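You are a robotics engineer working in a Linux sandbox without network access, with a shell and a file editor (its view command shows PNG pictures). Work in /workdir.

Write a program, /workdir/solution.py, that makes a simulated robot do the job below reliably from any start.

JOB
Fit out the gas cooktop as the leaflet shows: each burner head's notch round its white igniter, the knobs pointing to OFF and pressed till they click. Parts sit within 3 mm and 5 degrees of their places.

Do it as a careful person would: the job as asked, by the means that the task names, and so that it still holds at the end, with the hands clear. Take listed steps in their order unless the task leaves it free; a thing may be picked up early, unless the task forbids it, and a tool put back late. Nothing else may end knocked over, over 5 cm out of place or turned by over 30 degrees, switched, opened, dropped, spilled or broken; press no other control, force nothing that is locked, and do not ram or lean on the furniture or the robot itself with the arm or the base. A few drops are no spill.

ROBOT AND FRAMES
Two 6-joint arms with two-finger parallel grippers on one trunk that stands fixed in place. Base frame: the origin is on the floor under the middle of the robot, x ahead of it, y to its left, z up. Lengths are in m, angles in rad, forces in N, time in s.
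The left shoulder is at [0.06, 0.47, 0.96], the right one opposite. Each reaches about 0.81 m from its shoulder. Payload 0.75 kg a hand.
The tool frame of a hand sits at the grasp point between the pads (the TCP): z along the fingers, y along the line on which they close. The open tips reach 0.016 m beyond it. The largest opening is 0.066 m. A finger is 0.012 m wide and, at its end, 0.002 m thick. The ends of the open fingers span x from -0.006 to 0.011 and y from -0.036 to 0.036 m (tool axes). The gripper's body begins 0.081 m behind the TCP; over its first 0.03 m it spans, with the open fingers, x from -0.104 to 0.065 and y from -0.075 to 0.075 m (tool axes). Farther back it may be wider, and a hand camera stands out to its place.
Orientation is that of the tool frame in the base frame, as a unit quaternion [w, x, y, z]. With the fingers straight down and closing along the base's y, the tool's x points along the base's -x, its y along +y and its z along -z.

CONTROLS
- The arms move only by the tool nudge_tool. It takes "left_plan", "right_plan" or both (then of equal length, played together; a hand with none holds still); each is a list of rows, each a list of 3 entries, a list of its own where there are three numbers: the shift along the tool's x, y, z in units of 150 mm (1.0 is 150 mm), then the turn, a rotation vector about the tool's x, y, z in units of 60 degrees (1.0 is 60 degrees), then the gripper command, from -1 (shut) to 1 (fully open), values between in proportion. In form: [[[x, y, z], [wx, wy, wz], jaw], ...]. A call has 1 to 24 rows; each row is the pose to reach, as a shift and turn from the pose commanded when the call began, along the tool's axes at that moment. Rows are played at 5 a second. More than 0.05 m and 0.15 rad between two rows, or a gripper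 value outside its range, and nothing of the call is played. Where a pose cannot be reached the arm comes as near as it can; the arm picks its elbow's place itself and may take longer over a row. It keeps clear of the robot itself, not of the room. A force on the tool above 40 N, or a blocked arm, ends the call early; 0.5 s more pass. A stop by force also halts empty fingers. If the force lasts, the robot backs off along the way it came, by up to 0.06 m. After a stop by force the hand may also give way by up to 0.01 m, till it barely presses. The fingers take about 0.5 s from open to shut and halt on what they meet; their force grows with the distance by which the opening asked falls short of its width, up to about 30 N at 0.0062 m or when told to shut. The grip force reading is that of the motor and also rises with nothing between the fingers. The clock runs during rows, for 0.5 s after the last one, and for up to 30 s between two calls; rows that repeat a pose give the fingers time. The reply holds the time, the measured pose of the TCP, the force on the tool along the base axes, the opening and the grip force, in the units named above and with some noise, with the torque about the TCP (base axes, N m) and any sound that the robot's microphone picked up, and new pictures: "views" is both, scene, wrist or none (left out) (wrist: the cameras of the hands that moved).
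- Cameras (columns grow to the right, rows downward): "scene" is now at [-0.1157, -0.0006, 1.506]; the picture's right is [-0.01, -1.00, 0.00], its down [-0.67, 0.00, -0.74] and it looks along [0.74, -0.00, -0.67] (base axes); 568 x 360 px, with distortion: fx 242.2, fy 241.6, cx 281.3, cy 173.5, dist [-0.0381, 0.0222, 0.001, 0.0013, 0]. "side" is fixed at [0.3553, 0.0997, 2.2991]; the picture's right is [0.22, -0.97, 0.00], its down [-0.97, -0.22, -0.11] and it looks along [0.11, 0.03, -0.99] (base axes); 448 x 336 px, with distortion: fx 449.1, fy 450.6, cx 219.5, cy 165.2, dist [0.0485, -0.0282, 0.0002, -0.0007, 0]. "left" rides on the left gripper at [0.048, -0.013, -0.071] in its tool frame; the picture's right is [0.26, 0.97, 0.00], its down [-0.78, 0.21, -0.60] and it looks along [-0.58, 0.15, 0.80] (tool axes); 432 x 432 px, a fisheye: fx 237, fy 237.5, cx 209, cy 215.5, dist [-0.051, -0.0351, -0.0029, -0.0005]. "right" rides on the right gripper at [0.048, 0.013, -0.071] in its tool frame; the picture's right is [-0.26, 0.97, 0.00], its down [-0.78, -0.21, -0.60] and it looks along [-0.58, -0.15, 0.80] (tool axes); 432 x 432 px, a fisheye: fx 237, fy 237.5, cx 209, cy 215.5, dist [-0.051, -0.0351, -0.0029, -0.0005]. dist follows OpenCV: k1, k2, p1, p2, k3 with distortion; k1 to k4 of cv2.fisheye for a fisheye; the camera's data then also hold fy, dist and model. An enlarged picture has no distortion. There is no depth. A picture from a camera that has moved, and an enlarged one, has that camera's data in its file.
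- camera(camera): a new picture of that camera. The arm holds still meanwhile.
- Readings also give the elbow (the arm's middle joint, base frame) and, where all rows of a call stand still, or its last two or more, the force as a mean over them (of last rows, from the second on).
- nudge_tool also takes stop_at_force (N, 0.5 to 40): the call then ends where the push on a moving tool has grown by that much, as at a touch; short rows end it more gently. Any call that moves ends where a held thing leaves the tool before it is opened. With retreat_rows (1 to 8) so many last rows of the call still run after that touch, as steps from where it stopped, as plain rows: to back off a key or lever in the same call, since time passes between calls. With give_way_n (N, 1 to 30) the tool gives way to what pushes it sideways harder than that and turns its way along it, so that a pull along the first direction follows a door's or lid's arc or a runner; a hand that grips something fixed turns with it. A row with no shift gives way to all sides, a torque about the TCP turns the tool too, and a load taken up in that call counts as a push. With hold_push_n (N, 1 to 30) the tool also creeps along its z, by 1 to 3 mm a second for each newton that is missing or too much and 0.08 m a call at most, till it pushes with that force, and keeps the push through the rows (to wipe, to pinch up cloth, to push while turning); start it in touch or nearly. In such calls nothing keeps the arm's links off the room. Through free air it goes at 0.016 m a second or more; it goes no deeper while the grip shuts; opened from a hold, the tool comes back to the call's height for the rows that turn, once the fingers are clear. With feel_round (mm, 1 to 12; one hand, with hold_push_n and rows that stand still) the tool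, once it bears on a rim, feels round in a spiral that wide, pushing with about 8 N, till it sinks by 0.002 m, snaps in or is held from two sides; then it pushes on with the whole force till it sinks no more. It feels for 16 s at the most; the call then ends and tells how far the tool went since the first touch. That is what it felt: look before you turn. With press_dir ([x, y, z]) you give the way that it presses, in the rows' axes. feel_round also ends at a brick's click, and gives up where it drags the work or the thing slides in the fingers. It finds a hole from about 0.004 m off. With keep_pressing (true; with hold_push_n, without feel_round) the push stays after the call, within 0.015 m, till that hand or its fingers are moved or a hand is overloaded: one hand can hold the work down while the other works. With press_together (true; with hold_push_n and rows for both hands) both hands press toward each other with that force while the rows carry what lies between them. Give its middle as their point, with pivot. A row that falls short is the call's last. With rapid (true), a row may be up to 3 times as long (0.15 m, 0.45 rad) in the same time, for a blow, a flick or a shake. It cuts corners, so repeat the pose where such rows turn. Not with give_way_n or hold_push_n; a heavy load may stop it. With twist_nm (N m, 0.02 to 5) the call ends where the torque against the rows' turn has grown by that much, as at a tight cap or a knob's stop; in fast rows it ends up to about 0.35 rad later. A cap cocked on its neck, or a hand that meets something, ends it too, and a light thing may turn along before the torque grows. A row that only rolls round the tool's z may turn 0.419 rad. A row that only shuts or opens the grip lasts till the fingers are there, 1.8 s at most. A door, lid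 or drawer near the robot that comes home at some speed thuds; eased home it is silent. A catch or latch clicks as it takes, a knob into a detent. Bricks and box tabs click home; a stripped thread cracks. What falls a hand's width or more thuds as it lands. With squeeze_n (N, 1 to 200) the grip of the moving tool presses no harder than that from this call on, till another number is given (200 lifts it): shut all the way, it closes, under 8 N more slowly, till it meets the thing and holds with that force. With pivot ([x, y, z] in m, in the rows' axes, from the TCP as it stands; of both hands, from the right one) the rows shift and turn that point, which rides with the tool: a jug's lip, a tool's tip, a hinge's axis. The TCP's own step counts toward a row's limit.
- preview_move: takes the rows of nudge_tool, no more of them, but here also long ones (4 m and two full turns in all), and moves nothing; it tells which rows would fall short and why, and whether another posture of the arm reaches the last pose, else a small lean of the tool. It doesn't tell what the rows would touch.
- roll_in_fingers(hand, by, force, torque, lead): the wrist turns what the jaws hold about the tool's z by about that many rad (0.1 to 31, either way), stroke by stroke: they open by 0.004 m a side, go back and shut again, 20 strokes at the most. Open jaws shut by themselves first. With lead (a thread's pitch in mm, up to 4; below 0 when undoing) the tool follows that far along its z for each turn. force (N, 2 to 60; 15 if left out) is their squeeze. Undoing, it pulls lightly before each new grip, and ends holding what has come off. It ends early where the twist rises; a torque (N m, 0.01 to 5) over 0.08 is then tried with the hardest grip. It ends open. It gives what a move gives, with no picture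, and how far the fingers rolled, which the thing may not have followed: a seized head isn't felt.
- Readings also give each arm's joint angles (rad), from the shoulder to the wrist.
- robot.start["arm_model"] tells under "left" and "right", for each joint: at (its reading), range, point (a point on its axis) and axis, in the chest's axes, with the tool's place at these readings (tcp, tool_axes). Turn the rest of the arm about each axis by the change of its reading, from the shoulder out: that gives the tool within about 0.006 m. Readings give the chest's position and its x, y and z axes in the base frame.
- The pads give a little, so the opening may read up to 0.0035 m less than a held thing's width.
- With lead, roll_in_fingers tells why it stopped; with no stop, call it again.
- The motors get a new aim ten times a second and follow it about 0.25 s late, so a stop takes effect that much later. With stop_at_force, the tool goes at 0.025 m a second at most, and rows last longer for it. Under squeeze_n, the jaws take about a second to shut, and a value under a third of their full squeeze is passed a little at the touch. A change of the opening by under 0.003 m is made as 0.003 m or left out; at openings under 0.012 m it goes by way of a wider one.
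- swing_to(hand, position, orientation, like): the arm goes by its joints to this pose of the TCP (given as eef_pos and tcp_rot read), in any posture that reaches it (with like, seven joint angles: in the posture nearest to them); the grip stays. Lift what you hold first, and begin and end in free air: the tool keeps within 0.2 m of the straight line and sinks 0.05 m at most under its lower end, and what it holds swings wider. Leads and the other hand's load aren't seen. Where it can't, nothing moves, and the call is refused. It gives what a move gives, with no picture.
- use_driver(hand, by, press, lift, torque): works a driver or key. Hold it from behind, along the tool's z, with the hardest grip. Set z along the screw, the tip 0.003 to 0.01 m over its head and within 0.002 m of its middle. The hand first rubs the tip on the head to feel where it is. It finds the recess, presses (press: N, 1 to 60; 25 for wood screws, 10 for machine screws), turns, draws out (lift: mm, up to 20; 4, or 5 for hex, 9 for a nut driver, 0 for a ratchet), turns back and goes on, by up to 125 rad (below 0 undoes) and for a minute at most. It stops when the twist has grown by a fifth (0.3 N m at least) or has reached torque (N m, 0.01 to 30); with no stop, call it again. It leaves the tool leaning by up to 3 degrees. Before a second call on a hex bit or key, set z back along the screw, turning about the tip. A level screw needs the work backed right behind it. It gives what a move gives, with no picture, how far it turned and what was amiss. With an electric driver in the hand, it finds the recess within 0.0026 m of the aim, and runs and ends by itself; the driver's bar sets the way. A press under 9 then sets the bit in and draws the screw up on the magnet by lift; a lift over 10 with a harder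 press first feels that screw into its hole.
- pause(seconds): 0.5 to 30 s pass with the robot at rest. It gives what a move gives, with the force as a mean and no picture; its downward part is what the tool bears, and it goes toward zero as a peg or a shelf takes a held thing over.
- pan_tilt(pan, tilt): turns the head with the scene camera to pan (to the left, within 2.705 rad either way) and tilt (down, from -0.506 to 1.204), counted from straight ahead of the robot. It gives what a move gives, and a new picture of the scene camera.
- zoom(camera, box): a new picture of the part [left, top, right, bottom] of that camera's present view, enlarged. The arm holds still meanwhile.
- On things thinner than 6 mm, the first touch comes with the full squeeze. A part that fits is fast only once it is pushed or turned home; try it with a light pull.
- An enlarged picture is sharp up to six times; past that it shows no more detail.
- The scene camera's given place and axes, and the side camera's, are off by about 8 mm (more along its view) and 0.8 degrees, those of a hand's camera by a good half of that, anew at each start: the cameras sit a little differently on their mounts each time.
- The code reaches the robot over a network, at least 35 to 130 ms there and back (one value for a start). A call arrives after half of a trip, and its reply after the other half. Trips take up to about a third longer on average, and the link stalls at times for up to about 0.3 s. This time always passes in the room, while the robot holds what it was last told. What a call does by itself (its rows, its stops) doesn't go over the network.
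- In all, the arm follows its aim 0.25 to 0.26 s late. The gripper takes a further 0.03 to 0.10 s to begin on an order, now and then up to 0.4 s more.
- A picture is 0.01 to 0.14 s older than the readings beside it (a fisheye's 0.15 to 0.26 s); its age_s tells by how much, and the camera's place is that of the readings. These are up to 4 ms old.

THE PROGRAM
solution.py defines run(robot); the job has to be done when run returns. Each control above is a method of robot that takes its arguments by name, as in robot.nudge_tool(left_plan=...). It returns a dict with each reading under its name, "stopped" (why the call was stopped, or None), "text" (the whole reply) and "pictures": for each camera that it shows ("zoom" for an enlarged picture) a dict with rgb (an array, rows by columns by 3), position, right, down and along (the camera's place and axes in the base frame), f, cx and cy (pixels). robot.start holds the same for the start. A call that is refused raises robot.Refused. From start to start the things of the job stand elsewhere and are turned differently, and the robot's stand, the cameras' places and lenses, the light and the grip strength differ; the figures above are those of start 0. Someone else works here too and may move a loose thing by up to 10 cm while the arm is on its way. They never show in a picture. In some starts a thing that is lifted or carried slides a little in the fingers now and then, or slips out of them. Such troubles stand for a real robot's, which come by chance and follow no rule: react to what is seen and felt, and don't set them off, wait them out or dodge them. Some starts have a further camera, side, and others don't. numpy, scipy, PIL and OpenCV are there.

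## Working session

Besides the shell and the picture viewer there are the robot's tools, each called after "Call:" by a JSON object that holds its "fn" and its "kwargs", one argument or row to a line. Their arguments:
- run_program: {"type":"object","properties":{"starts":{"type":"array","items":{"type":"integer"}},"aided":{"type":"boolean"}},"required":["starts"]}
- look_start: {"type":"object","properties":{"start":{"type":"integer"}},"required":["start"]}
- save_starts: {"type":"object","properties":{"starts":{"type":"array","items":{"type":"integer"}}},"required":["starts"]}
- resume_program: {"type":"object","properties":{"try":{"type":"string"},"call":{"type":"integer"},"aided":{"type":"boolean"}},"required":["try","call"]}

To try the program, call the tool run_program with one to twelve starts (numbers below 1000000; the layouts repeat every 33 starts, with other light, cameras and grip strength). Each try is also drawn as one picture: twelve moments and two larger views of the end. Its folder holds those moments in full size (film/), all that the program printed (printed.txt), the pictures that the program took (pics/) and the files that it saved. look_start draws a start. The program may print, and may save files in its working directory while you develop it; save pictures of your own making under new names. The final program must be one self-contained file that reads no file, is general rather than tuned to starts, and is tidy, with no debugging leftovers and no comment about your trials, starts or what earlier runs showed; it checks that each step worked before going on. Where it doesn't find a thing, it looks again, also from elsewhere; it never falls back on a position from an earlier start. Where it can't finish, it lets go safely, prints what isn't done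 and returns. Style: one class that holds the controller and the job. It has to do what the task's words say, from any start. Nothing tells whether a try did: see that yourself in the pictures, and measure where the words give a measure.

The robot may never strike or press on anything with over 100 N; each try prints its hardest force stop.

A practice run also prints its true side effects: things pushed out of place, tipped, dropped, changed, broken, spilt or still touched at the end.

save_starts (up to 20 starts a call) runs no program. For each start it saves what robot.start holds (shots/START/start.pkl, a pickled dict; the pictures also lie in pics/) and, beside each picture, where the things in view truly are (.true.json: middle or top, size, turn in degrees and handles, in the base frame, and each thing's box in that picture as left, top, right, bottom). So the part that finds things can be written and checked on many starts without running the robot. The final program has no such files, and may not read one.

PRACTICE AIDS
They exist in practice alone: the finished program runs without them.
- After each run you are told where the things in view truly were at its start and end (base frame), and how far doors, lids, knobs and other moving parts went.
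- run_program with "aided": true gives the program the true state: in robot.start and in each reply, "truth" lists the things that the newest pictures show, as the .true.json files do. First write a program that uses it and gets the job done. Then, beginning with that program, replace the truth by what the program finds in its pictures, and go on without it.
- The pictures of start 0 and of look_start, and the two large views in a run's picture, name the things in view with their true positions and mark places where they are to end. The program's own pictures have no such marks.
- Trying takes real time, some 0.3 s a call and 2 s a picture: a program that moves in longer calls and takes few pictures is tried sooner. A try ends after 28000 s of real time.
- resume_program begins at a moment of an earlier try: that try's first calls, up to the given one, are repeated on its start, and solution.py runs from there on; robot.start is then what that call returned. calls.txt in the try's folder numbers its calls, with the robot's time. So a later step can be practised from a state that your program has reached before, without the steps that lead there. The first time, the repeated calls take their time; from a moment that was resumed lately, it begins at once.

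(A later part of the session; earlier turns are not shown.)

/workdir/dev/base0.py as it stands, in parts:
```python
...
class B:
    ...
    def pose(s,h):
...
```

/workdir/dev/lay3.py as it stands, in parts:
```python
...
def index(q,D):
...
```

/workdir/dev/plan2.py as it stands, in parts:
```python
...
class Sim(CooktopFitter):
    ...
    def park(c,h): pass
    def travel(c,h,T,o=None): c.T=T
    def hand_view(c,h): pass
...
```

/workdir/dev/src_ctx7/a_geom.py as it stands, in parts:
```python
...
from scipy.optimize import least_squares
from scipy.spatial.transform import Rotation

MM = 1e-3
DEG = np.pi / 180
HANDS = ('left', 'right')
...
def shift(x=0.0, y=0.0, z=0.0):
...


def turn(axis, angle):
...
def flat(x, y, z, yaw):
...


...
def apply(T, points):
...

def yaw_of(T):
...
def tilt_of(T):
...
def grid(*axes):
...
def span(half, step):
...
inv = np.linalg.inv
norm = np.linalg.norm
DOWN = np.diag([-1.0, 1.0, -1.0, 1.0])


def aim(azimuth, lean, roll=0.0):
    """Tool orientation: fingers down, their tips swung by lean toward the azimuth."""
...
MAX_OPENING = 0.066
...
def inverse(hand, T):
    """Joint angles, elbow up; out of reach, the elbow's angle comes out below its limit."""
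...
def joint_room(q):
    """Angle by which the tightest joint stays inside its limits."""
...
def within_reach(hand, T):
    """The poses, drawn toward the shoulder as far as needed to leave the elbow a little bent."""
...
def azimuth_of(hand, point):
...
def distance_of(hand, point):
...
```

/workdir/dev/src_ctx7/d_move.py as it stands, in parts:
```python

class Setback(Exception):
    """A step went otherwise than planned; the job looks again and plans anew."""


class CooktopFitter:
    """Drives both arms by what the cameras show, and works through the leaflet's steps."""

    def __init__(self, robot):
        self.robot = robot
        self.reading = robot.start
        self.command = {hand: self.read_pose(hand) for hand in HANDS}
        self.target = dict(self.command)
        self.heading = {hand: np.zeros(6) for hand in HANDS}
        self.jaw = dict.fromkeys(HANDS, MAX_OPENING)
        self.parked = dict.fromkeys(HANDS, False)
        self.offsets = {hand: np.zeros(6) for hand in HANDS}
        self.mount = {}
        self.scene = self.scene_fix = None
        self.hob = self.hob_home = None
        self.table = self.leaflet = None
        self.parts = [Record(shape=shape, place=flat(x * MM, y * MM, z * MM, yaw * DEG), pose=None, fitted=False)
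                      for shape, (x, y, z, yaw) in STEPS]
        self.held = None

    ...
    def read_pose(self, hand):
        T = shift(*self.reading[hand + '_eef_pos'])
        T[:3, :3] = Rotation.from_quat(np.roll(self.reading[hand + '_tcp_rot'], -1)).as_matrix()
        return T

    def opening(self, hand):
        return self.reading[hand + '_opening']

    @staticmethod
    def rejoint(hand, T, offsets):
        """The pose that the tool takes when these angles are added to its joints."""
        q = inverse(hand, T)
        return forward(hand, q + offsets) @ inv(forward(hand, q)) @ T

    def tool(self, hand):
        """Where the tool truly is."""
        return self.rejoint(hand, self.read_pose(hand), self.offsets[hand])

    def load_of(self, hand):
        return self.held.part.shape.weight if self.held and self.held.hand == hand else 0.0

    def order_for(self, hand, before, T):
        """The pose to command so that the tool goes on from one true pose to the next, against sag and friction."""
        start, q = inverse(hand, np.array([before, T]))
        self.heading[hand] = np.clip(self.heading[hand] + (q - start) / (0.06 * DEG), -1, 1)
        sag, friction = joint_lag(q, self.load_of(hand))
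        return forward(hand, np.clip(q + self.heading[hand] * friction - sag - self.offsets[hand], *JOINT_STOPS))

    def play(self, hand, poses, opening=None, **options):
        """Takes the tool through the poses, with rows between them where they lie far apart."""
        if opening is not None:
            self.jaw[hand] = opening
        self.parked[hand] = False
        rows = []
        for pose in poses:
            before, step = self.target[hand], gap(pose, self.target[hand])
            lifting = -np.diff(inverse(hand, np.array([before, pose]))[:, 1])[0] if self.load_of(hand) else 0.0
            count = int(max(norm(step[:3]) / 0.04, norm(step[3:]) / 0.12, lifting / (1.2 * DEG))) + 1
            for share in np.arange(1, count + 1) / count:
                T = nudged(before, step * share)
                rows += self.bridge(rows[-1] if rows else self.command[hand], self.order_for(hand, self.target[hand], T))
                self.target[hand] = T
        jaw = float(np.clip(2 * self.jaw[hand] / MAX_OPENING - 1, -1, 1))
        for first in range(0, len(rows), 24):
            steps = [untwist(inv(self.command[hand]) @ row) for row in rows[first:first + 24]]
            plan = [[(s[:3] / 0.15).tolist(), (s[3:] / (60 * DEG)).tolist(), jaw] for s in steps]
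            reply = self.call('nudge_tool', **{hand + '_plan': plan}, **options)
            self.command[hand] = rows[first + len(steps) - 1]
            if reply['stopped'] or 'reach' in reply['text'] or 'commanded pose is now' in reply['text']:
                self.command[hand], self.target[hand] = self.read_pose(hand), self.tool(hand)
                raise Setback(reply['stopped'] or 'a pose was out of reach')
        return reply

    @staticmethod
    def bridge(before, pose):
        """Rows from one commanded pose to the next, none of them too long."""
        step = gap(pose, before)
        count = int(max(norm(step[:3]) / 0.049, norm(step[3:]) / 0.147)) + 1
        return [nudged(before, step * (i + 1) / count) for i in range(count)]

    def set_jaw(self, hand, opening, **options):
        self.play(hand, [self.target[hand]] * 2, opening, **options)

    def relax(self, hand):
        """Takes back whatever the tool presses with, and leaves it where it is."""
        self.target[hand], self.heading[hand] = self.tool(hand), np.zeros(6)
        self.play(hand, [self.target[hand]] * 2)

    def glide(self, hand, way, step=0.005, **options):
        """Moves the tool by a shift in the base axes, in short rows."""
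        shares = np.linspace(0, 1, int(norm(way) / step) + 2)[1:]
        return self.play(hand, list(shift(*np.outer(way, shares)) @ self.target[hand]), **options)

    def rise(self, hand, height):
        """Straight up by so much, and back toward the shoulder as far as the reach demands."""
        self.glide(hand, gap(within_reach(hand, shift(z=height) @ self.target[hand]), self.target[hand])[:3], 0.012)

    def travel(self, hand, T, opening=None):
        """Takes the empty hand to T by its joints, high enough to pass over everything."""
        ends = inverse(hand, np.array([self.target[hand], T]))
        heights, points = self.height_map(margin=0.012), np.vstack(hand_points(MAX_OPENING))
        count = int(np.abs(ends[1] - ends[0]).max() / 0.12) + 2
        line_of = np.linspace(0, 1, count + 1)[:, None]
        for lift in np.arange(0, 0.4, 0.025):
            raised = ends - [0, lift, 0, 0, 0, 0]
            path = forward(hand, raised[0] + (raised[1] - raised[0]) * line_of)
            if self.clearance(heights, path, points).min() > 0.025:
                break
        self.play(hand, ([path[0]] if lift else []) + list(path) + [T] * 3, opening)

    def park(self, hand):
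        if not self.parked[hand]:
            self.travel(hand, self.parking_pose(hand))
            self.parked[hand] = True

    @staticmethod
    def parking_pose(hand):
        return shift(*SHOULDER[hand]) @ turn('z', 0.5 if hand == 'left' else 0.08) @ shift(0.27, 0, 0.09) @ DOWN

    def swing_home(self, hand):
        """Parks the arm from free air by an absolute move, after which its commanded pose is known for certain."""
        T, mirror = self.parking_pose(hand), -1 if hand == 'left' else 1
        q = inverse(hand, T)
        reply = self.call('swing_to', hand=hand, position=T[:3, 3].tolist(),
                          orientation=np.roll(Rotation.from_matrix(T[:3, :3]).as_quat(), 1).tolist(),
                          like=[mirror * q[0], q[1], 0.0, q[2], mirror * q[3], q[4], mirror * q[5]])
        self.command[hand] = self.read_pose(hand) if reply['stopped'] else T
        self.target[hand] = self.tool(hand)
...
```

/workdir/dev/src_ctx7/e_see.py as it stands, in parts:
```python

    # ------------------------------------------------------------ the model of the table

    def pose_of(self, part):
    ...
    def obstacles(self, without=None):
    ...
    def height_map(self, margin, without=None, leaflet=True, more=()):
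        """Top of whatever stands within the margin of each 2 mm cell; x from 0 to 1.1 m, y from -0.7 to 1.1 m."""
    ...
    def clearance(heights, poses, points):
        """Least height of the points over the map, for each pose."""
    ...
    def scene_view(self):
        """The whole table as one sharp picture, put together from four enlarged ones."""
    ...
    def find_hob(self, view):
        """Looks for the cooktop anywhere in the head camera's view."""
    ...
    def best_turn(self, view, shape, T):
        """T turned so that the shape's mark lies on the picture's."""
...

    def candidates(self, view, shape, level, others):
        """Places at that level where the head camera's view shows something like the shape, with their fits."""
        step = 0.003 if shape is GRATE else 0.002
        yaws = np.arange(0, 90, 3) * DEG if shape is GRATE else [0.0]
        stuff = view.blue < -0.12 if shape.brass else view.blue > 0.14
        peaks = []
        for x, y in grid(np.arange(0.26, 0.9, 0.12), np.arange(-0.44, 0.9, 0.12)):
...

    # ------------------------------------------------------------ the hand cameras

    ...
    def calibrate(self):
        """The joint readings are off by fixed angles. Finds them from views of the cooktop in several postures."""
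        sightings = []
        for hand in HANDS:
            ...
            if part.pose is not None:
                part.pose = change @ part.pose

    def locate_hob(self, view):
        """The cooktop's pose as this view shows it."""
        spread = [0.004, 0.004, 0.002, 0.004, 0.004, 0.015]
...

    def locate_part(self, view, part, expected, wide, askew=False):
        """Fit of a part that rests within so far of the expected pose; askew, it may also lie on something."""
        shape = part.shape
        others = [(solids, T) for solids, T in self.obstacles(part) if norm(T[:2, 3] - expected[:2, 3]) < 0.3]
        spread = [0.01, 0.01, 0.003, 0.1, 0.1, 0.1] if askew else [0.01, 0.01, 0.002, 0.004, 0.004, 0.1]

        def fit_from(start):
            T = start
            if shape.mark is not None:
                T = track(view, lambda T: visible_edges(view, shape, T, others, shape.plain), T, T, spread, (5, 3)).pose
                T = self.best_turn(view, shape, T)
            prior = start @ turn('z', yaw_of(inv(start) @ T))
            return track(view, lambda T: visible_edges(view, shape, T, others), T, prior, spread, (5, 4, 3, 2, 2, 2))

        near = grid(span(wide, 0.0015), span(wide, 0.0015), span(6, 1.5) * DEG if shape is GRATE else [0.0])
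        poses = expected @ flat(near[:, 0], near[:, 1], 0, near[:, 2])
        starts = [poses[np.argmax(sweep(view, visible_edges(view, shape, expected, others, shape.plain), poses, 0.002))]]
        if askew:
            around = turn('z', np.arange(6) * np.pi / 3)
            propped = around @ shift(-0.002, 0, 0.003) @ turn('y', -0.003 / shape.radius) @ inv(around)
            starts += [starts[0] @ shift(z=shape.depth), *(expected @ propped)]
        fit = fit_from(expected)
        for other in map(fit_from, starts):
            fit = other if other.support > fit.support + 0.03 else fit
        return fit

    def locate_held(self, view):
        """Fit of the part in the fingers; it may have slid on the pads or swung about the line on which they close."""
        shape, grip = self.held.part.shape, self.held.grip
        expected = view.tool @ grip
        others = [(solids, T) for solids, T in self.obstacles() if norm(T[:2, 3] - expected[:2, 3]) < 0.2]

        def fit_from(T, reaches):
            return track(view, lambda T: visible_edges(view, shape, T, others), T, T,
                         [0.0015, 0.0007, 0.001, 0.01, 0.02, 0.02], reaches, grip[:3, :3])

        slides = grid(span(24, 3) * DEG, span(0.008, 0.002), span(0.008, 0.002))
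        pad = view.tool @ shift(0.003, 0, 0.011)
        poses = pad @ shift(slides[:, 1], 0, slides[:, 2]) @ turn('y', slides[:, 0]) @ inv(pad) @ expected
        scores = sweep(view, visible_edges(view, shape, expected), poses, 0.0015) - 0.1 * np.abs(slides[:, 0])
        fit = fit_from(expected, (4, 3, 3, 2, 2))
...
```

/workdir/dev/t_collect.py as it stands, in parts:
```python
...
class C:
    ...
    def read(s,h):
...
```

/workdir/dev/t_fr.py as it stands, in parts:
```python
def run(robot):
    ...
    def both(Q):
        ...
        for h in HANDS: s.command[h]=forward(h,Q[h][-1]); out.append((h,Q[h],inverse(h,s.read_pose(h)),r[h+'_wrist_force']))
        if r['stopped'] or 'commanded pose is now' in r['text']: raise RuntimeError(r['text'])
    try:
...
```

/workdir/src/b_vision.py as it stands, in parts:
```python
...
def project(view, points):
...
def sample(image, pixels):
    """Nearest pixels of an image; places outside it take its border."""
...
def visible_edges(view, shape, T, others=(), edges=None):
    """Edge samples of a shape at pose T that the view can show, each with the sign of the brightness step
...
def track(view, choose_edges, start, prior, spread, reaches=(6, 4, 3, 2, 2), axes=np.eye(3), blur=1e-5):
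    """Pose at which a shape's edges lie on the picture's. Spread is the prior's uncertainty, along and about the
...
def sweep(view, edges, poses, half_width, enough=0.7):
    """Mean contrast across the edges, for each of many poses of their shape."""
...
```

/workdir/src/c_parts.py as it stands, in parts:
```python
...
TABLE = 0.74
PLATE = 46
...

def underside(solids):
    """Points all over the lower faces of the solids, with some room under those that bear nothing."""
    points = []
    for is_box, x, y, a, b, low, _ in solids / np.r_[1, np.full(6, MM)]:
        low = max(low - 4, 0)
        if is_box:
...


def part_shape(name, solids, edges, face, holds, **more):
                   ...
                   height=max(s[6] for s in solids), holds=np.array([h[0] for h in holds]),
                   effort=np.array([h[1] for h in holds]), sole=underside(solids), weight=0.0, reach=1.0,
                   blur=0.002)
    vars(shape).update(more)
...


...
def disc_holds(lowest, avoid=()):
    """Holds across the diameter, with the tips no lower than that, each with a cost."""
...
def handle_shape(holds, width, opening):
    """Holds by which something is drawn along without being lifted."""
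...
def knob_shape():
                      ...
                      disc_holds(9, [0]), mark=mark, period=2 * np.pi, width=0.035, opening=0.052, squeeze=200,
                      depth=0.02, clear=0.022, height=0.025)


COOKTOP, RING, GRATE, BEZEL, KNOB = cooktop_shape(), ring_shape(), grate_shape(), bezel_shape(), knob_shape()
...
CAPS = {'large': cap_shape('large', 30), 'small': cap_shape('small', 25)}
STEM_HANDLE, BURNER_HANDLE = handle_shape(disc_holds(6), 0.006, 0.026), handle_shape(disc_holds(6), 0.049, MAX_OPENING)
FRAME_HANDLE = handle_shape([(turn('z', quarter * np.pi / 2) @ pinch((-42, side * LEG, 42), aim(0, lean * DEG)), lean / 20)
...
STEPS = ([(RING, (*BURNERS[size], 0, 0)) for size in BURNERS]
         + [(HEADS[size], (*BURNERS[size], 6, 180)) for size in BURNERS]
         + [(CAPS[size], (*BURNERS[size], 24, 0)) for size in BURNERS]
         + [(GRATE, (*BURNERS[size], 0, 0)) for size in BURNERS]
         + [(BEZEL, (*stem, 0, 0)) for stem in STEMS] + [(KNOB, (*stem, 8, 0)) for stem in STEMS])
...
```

View /workdir/pics/s_315.png

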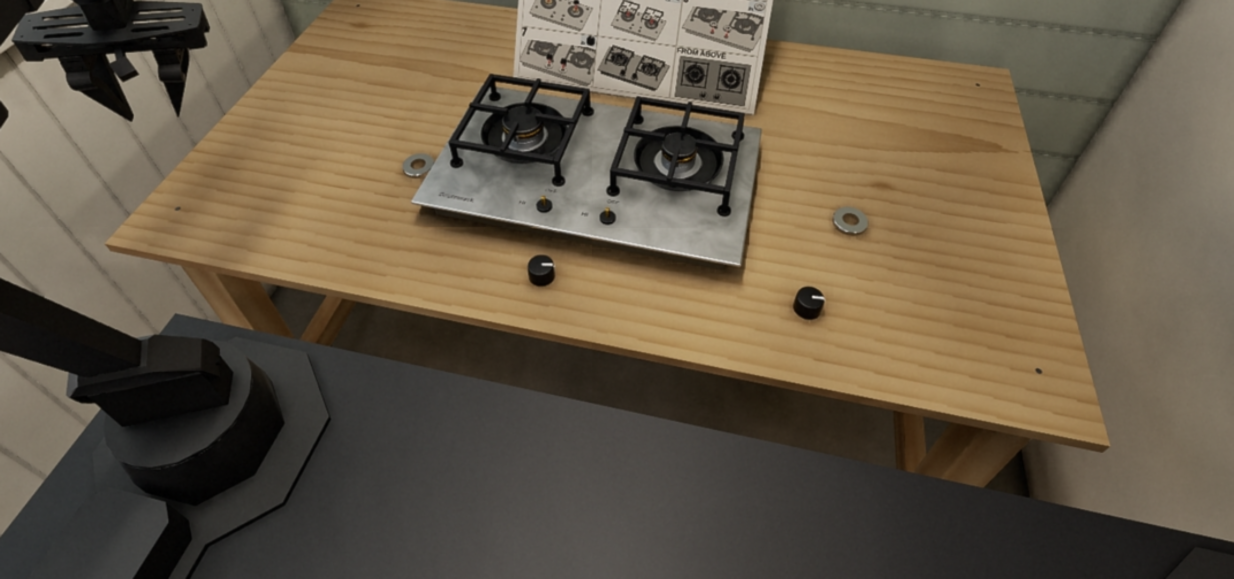

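```bash
cd /workdir
python3 - <<'E'
def sub(p,old,new,count=1):
    s=open(p).read(); assert s.count(old)>=1,(p,old[:60]); open(p,'w').write(s.replace(old,new) if count==0 else s.replace(old,new,count))
def between(p,a,b,new):
    s=open(p).read(); i=s.index(a); j=s.index(b,i) if b else len(s); open(p,'w').write(s[:i]+new+s[j:])
A,C,D,E,F,G,H=['src/'+n+'.py' for n in 'a_geom c_parts d_move e_see f_plan g_handle h_job'.split()]
sub(A,"from scipy.spatial.transform import Rotation","from scipy.spatial import Delaunay\nfrom scipy.spatial.transform import Rotation")
sub(A,"""DOWN = np.diag([-1.0, 1.0, -1.0, 1.0])
""","""DOWN = np.diag([-1.0, 1.0, -1.0, 1.0])
TILTS = np.array([np.eye(4)] + [turn('z', azimuth) @ turn('y', angle) @ turn('z', -azimuth) for angle, azimuth
                                in grid([4, 9, 15, 22, 30], np.arange(0, 360, 30)) * DEG])
""")
sub(C,'''def underside(solids):
    """Points all over the lower faces of the solids, with some room under those that bear nothing."""''','''def underside(solids, room):
    """Points all over the lower faces of the solids, with so much room under those that bear nothing."""''')
sub(C,"low = max(low - 4, 0)","low = max(low - room, 0)")
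sub(C,"sole=underside(solids), weight=0.0, reach=1.0,\n                   blur=0.002)","sole=underside(solids, 4), bottom=underside(solids, 0),\n                   weight=0.0, reach=1.0, blur=0.002)")
sub(C,"handle_shape(disc_holds(6), 0.006, 0.026)","handle_shape(disc_holds(9), 0.006, 0.026)")
sub(C,"depth=0.02, clear=0.022","depth=0.0135, clear=0.018")

# ---- motion
between(D,"class Setback","class CooktopFitter","")
sub(D,'''and works through the leaflet's steps."""''','''and works through the leaflet's steps. A step that goes otherwise
    than planned raises RuntimeError; the job then looks at everything again and plans anew."""''')
sub(D,'''        self.parts = [Record(shape=shape, place=flat(x * MM, y * MM, z * MM, yaw * DEG), pose=None, fitted=False)
                      for shape, (x, y, z, yaw) in STEPS]
''','''        self.parts = [Record(shape=shape, place=flat(x * MM, y * MM, z * MM, yaw * DEG), pose=None, last=None, fitted=False)
                      for shape, (x, y, z, yaw) in STEPS]
        self.decoys = []
''')
sub(D,'''    # ------------------------------------------------------------ the model of the table
''','''    # ------------------------------------------------------------ the model of the table
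''')
open(D,'a').write('''
    def resting_poses(self, part, around, wide, step):
        """The poses in which a part would come to rest within so far of a pose, on whatever lies there."""
        shape, heights, poses = part.shape, self.height_map(0, part, False), []
        near = grid(span(wide, step), span(wide, step), span(12, 4) * DEG if shape is GRATE else [0.0])
        for x, y, yaw in (chunk.T for chunk in np.array_split(near, len(near) // 60 + 1)):
            T = shift(around[0, 3] + x, around[1, 3] + y)[:, None] @ TILTS @ turn('z', yaw_of(around) + yaw)[:, None]
            T[..., 2, 3] = -self.clearance(heights, T, shape.bottom[::len(shape.bottom) // 120 + 1])
            poses.append(T[np.arange(len(T)), np.argmin(T[..., 2, 3] + 0.004 * (1 - T[..., 2, 2]), axis=1)])
        return np.vstack(poses)

    def lose(self, part, last):
        part.pose, part.last = None, last
''')

# ---- seeing
between(E,"    def candidates(self","    # ------------------------------------------------------------ the hand cameras",'''    @staticmethod
    def peaks(view, shape, poses, count):
        """The few poses, well apart, in which the shape's colour and edges suit the view best; each with its score."""
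        if hasattr(view, 'blue'):
            stuff = view.blue < -0.12 if shape.brass else view.blue > 0.14
            poses = poses[sample(stuff, project(view, apply(poses, shape.face))).mean(1) > 0.65]
        if not len(poses):
            return []
        edges = visible_edges(view, shape, flat(*poses[:, :3, 3].mean(0), yaw_of(poses[0])), edges=shape.plain)
        scores, found = sweep(view, edges, poses, 0.002), []
        for _ in range(count):
            found.append((scores.max(), poses[np.argmax(scores)]))
            scores[norm(poses[:, :2, 3] - found[-1][1][:2, 3], axis=1) < 0.015] = -1
        return found

    def level_peaks(self, view, shape, level):
        """Peaks for a shape that stands upright anywhere on the open ground at that level."""
        step, heights, found = 0.003 if shape is GRATE else 0.002, self.height_map(0), []
        for x, y in grid(np.arange(0.26, 0.9, 0.12), np.arange(-0.44, 0.9, 0.12)):
            places = grid(x + span(0.06, step), y + span(0.06, step), np.arange(0, 90, 3) * DEG if shape is GRATE else [0.0])
            places = places[np.abs(sample(heights, (places[:, :2] + [0, 0.7]) * 500) - level) < 0.006]
            found += self.peaks(view, shape, flat(places[:, 0], places[:, 1], level, places[:, 2]), 3)
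        return [(score, T) for score, T in found if self.clearance(heights, T, 0.7 * shape.bottom) > -0.006]

    def fit_at(self, view, shape, T, others):
        """Fit of a shape that rests at about T, with a score; None if it would be mostly hidden there."""
        if len(visible_edges(view, shape, T, others)) <= 0.5 * len(visible_edges(view, shape, T)):
            return None
        spread = [0.005, 0.005, 0.002, 0.05, 0.05, 0.1] if tilt_of(T) > DEG else [0.005, 0.005, 0.0005, 0.002, 0.002, 0.1]
        for reaches in ((3, 2) if hasattr(view, 'blue') else (6, 4, 3), (2, 2)):
            T = self.best_turn(view, shape, T)
            fit = track(view, lambda T: visible_edges(view, shape, T, others), T, T, spread, reaches, blur=shape.blur)
            T = fit.pose
        fit.shape, fit.score = shape, fit.support + 0.5 * sweep(view, visible_edges(view, shape, T, others), T[None], 0.002)[0]
        return fit

    def candidates(self, view, shape, peaks):
        """Fits at the best of the peaks. Those count less where a hand's camera has looked in vain."""
        fits, others = [], self.obstacles()
        for score, T in sorted(peaks, key=lambda peak: -peak[0]):
            if score < 0.15 or len(fits) == 7:
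                break
            if all(norm(T[:2, 3] - fit.pose[:2, 3]) > 0.012 for fit in fits):
                fits += filter(None, [self.fit_at(view, shape, T, others)])
        for fit in fits:
            fit.score -= 0.2 * sum(name == shape.name and norm(fit.pose[:2, 3] - place) < 0.012 for name, place in self.decoys)
        return fits

    def assign(self, fits, parts):
        """Gives the parts the best of the fits, with a preference for those near where each was last."""
        pairs = [(fit.score - (0 if part.last is None else min(norm(fit.pose[:2, 3] - part.last[:2, 3]), 0.3)), fit, part)
                 for fit in fits for part in parts if part.shape is fit.shape and fit.score > 0.7]
        for _, fit, part in sorted(pairs, key=lambda pair: -pair[0]):
            taken = any(not other.fitted and other.pose is not None and norm(other.pose[:2, 3] - fit.pose[:2, 3])
                        < 0.9 * min(max(other.shape.radius, fit.shape.radius), 0.03) + 0.01 for other in self.parts)
            if part.pose is None and not taken:
                part.pose = fit.pose

    def survey(self):
        """Finds the cooktop and all loose parts with the head camera, the arms out of the way."""
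        view = self.scene_view()
        seen = self.find_hob(view)
        level = TABLE + PLATE * MM if self.hob is None else self.hob[2, 3]
        upright = seen if self.hob is None else self.scene_fix @ seen
        self.hob = flat(*upright[:2, 3], level, yaw_of(upright))
        self.scene_fix = self.hob @ inv(seen)
        view.pose = self.scene_fix @ view.pose
        if self.leaflet is None:
            self.leaflet = flat(*self.hob[:3, 3], 0)
        loose = [part for part in self.parts if not part.fitted]
        for part in loose:
            fit = None if part.pose is None else self.fit_at(view, part.shape, part.pose, self.obstacles(part))
            if fit and fit.score < 0.7:
                self.lose(part, part.pose)
        missing, fits = [part for part in loose if part.pose is None], []
        for shape in {part.shape.name: part.shape for part in missing}.values():
            fits += self.candidates(view, shape, self.level_peaks(view, shape, level - PLATE * MM))
        for part in missing:
            if part.last is not None:
                poses = self.resting_poses(part, part.last, 0.1, 0.003)
                fits += self.candidates(view, part.shape, self.peaks(view, part.shape, poses, 7))
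        self.assign(fits, missing)
        self.pair_up()

    def pair_up(self):
        """Of two like parts, the one farther left is for the place farther left."""
        for a, b in zip(self.parts[::2], self.parts[1::2]):
            if a.shape is b.shape and not (a.fitted or b.fitted or a.pose is None or b.pose is None):
                if (a.pose[1, 3] > b.pose[1, 3]) != (self.hob[0, 0] > 0):
                    a.pose, b.pose = b.pose, a.pose

''')
sub(E,'''                part.pose = change @ part.pose
''','''                part.pose = change @ part.pose
        standing = [apply(part.pose, part.shape.sole) for part in self.parts if part.pose is not None]
        self.table = Delaunay(np.vstack(standing + [apply(self.hob, COOKTOP.edges[:, :3])])[:, :2])
''')
sub(E,'''Finds them from views of the cooktop in several postures."""''','''Finds them from views of the cooktop in several postures.
        The table is known to reach as far as the things on it."""''')
between(E,"    def locate_part(self","    def locate_held(",'''    def locate_part(self, view, part, expected, wide, askew=False):
        """Fit of a part that rests within so far of the expected pose; askew, it may also be propped up there."""
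        shape = part.shape
        others = [(solids, T) for solids, T in self.obstacles(part) if norm(T[:2, 3] - expected[:2, 3]) < 0.3]
        level, free = [0.01, 0.01, 0.001, 0.004, 0.004, 0.1], [0.01, 0.01, 0.003, 0.1, 0.1, 0.1]

        def fit_from(start, spread):
            T = start
            if shape.mark is not None:
                T = track(view, lambda T: visible_edges(view, shape, T, others, shape.plain), T, T, spread, (5, 3)).pose
                T = self.best_turn(view, shape, T)
            return track(view, lambda T: visible_edges(view, shape, T, others), T,
                         start @ turn('z', yaw_of(inv(start) @ T)), spread, (5, 4, 3, 2, 2, 2), blur=shape.blur)

        near = grid(span(wide, 0.0015), span(wide, 0.0015), span(6, 1.5) * DEG if shape is GRATE else [0.0])
        poses = expected @ flat(near[:, 0], near[:, 1], 0, near[:, 2])
        best = poses[np.argmax(sweep(view, visible_edges(view, shape, expected, others, shape.plain), poses, 0.002))]
        fit = max(fit_from(expected, level), fit_from(best, level), key=lambda fit: fit.support)
        if askew:
            around, heights = turn('z', np.arange(6) * np.pi / 3), self.height_map(0, part, False)
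            propped = around @ shift(-0.002, 0, 0.003) @ turn('y', -0.003 / shape.radius) @ inv(around)
            floor = min(self.clearance(heights, expected, shape.bottom), 0) - 0.002
            others_fits = [fit_from(start, free) for start in (expected, best, best @ shift(z=shape.depth), *expected @ propped)]
            for other in sorted(others_fits, key=lambda fit: -fit.support):
                if other.support > fit.support + 0.03 + 3 * shape.blur and self.clearance(heights, other.pose, shape.bottom) > floor:
                    return other
        return fit

    def look_for(self, part):
        """Looks for a part with a hand's camera: where it was last, then all round the cooktop."""
        stations = self.hob @ shift(*np.array([(0, 0, -200, -200, -200, 200, 200, 200), (300, -300, 200, 0, -200, 200, 0, -200)]) * MM)
        for around in [part.last] * (part.last is not None) + [T for T in stations if T[0, 3] < self.hob[0, 3] + 0.1]:
            point = np.r_[around[:2, 3], self.hob[2, 3]]
            hand = min(HANDS, key=lambda hand: distance_of(hand, point))
            poses = shift(*point) @ aim(azimuth_of(hand, point), np.arange(0, 55, 5) * DEG) @ shift(z=-0.13)
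            self.park(HANDS[hand == 'left'])
            self.travel(hand, within_reach(hand, poses[np.argmax(np.minimum(joint_room(inverse(hand, poses)), 0.1))]), MAX_OPENING)
            view = self.hand_view(hand)
            poses = self.resting_poses(part, around, 0.1, 0.003)
            self.assign(self.candidates(view, part.shape, self.peaks(view, part.shape, poses, 7)), [part])
            if part.pose is not None:
                return
        raise RuntimeError(f'the {part.shape.name} is not to be seen')

''')
sub(E,"[0.0015, 0.0007, 0.001, 0.01, 0.02, 0.02], reaches, grip[:3, :3])","[0.0015, 0.0007, 0.001, 0.01, 0.02, 0.02], reaches, grip[:3, :3], shape.blur)")
for p in (D,E,F,G,H):
    s=open(p).read(); open(p,'w').write(s.replace('raise Setback','raise RuntimeError'))
E
cat dev/plan2.py
```

```text
exec(open('/workdir/dev/plan1.py').read().split("if __name__")[0])
class Sim(CooktopFitter):
    def carry_out(c,b):
        p=b.part; name=b.action.__name__
        if np.isinf(b.cost): c.txt+=' X'; b.target=c.goal_poses(p)[0]; name='seat'
        else: c.txt+=' %s%s%.0f/%.0f'%(p.shape.name.split()[-1][0] if name!='seat' or 1 else '',b.hand[0].upper(),lean(b.hold),b.cost%30)+dict(seat='',put_down='^>' if b.target[2,3]>0.76 else '>',pass_over='P',slide='D')[name]
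        c.held=None; p.pose=b.target
        if name=='pass_over': c.held=Record(part=p,hand='right',grip=inv(b.hold)); c.T=b.target@b.hold
        if name=='seat': p.fitted=True; p.pose=inv(c.hob)@b.target
    def tool(c,h): return c.T
    def park(c,h): pass
    def travel(c,h,T,o=None): c.T=T
    def hand_view(c,h): pass
    def locate_hob(c,v): pass
    def settle(c,h,T,*a): c.T=T
    def shut_on(c,*a): pass
    def relax(c,*a): pass
    def start_over(c): pass
    def glide(c,h,way,step=0):
        if step==0.003 and c.next_part():
            way=way*(1-0.005/norm(way)); c.hob=c.slid(apply(c.T,np.array([[0.003,0,0.011]]))[0],way); c.txt+=' TOW%.0f(L%.0f)'%(norm(way)*1e3,lean(c.T))
        elif step==0.003:
            d=way/norm(way); way=way-0.027*d; p=apply(c.T,np.array([[0,0,0.016]]))[0]+0.025*d; c.hob=c.slid(p,way); c.txt+=' PUSH%.0f room %.2f -> %s'%(norm(way)*1e3,joint_room(inverse(h,shift(z=-0.08)@c.T)),(gap(c.hob,c.hob_home)[[0,1,5]]*[1e3,1e3,57]).round())
for s in map(int,sys.argv[1:]):
    c=world(s); c.__class__=Sim; c.hob_home=c.hob; c.txt=''; t0=time.time()
    try:
        for k in range(40):
            if not c.advance(): break
    except Setback as e: c.txt+=' SETBACK '+str(e)
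    print(s,c.txt,'%.0fs'%(time.time()-t0),flush=True)Traceback (most recent call last):
  File "<stdin>", line 30, in <module>
  File "<stdin>", line 2, in sub
AssertionError: ('src/d_move.py', '    # ------------------------------------------------------')
```

```bash
cd /workdir; grep -n "model of the table" src/*.py; d=$(ls -td /tmp/bash_jobs.$UID/*/ | sed -n 2p); ls -la $d; tail -c 600 src/d_move.py; grep -n "def height_map\|def clearance\|def scene_view" src/*.py; cat dev/plan1.py
```

```text
src/e_see.py:2:    # ------------------------------------------------------------ the model of the table
total 20
drwx------ 2 agent agent 4096 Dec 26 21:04 .
drwx------ 4 agent agent 4096 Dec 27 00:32 ..
-rw-r--r-- 1 agent agent    5 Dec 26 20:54 pid
-rw-r--r-- 1 agent agent    4 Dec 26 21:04 rc
-rw-r--r-- 1 agent agent    0 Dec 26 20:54 stderr
-rw-r--r-- 1 agent agent    0 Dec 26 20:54 stdout
-rw-r--r-- 1 agent agent  312 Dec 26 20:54 waiter
* DEG, np.sign(above - q), [1, -1, -1, 1, 1, 1])
            self.play(hand, [way[0], self.rejoint(hand, way[0], side * 0.5 * DEG), *way])
            error = self.miss(hand, T, points)
            sideways = norm(error[:, :2], axis=1).max()
            if sideways < tolerance * (1 + 0.12 * attempt) and np.abs(error[:, 2]).max() < 0.0025 + tolerance:
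                return True
            change = gap(T, self.tool(hand)) * (0.8 if sideways > 0.003 else 1 / (2 + attempt / 2))
            change[2] = np.clip(change[2], -0.003, 0.008)
            goal = nudged(goal, change)
        return False
src/e_see.py:12:    def height_map(self, margin, without=None, leaflet=True, more=()):
src/e_see.py:28:    def clearance(heights, poses, points):
src/e_see.py:35:    def scene_view(self):
import sys,glob,json,time,pickle
for f in sorted(glob.glob('/workdir/src/*.py')): src=globals().get('src','')+open(f).read()
exec(src)
np.set_printoptions(precision=2, suppress=True, linewidth=200)
def world(s):
    st=pickle.load(open(f'/workdir/shots/{s}/start.pkl','rb')); th={}
    for f in glob.glob(f'/workdir/shots/{s}/pics/*.true.json'):
        for t in json.load(open(f))['things']: th[(t['name'],tuple(t['centre']))]=t
    th=list(th.values()); c=CooktopFitter(Record(start=st))
    h=[t for t in th if t['name']=='gas cooktop'][0]; c.hob=flat(*h['centre'][:2],TABLE+PLATE*MM,(h['yaw']+90)*DEG)
    for p in c.parts:
        m=[t for t in th if p.shape.name in t['name'] and not (p.shape.name=='knob' and 'bezel' in t['name'])]
        if not m: return None
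        t=m[0]; th.remove(t); p.pose=flat(*t['centre'][:2],TABLE,(t['yaw']+{'head':-90,'knob':90}.get(p.shape.name[-4:],0))*DEG)
    c.pair_up(); c.leaflet=flat(*c.hob[:3,3],0)
    return c
def lean(T): return np.arccos(-T[2,2])/DEG
if __name__=='__main__':
  for s in map(int,sys.argv[1:]):
    c=world(s)
    if c is None: print(s,'incomplete'); continue
    out=[]; t0=time.time()
    for i in range(12):
        txt=''; p=c.next_part()
        for leg in range(3):
            b=c.plan(p)
            if np.isinf(b.cost): txt+='X'; b.target=c.goal_poses(p)[0]; b.final=True
            else: txt+='%s%.0f/%.0f'%(b.hand[0].upper(),lean(b.hold),b.cost)+('' if b.final else '^>' if b.target[2,3]>0.76 else '>')
            p.pose=b.target
            if b.final: break
        p.fitted=True; p.pose=inv(c.hob)@b.target
        out.append(txt)
    print(s,c.hob[:2,3],round(yaw_of(c.hob)/DEG),' '.join(out),'%.0fs'%(time.time()-t0),flush=True)
```

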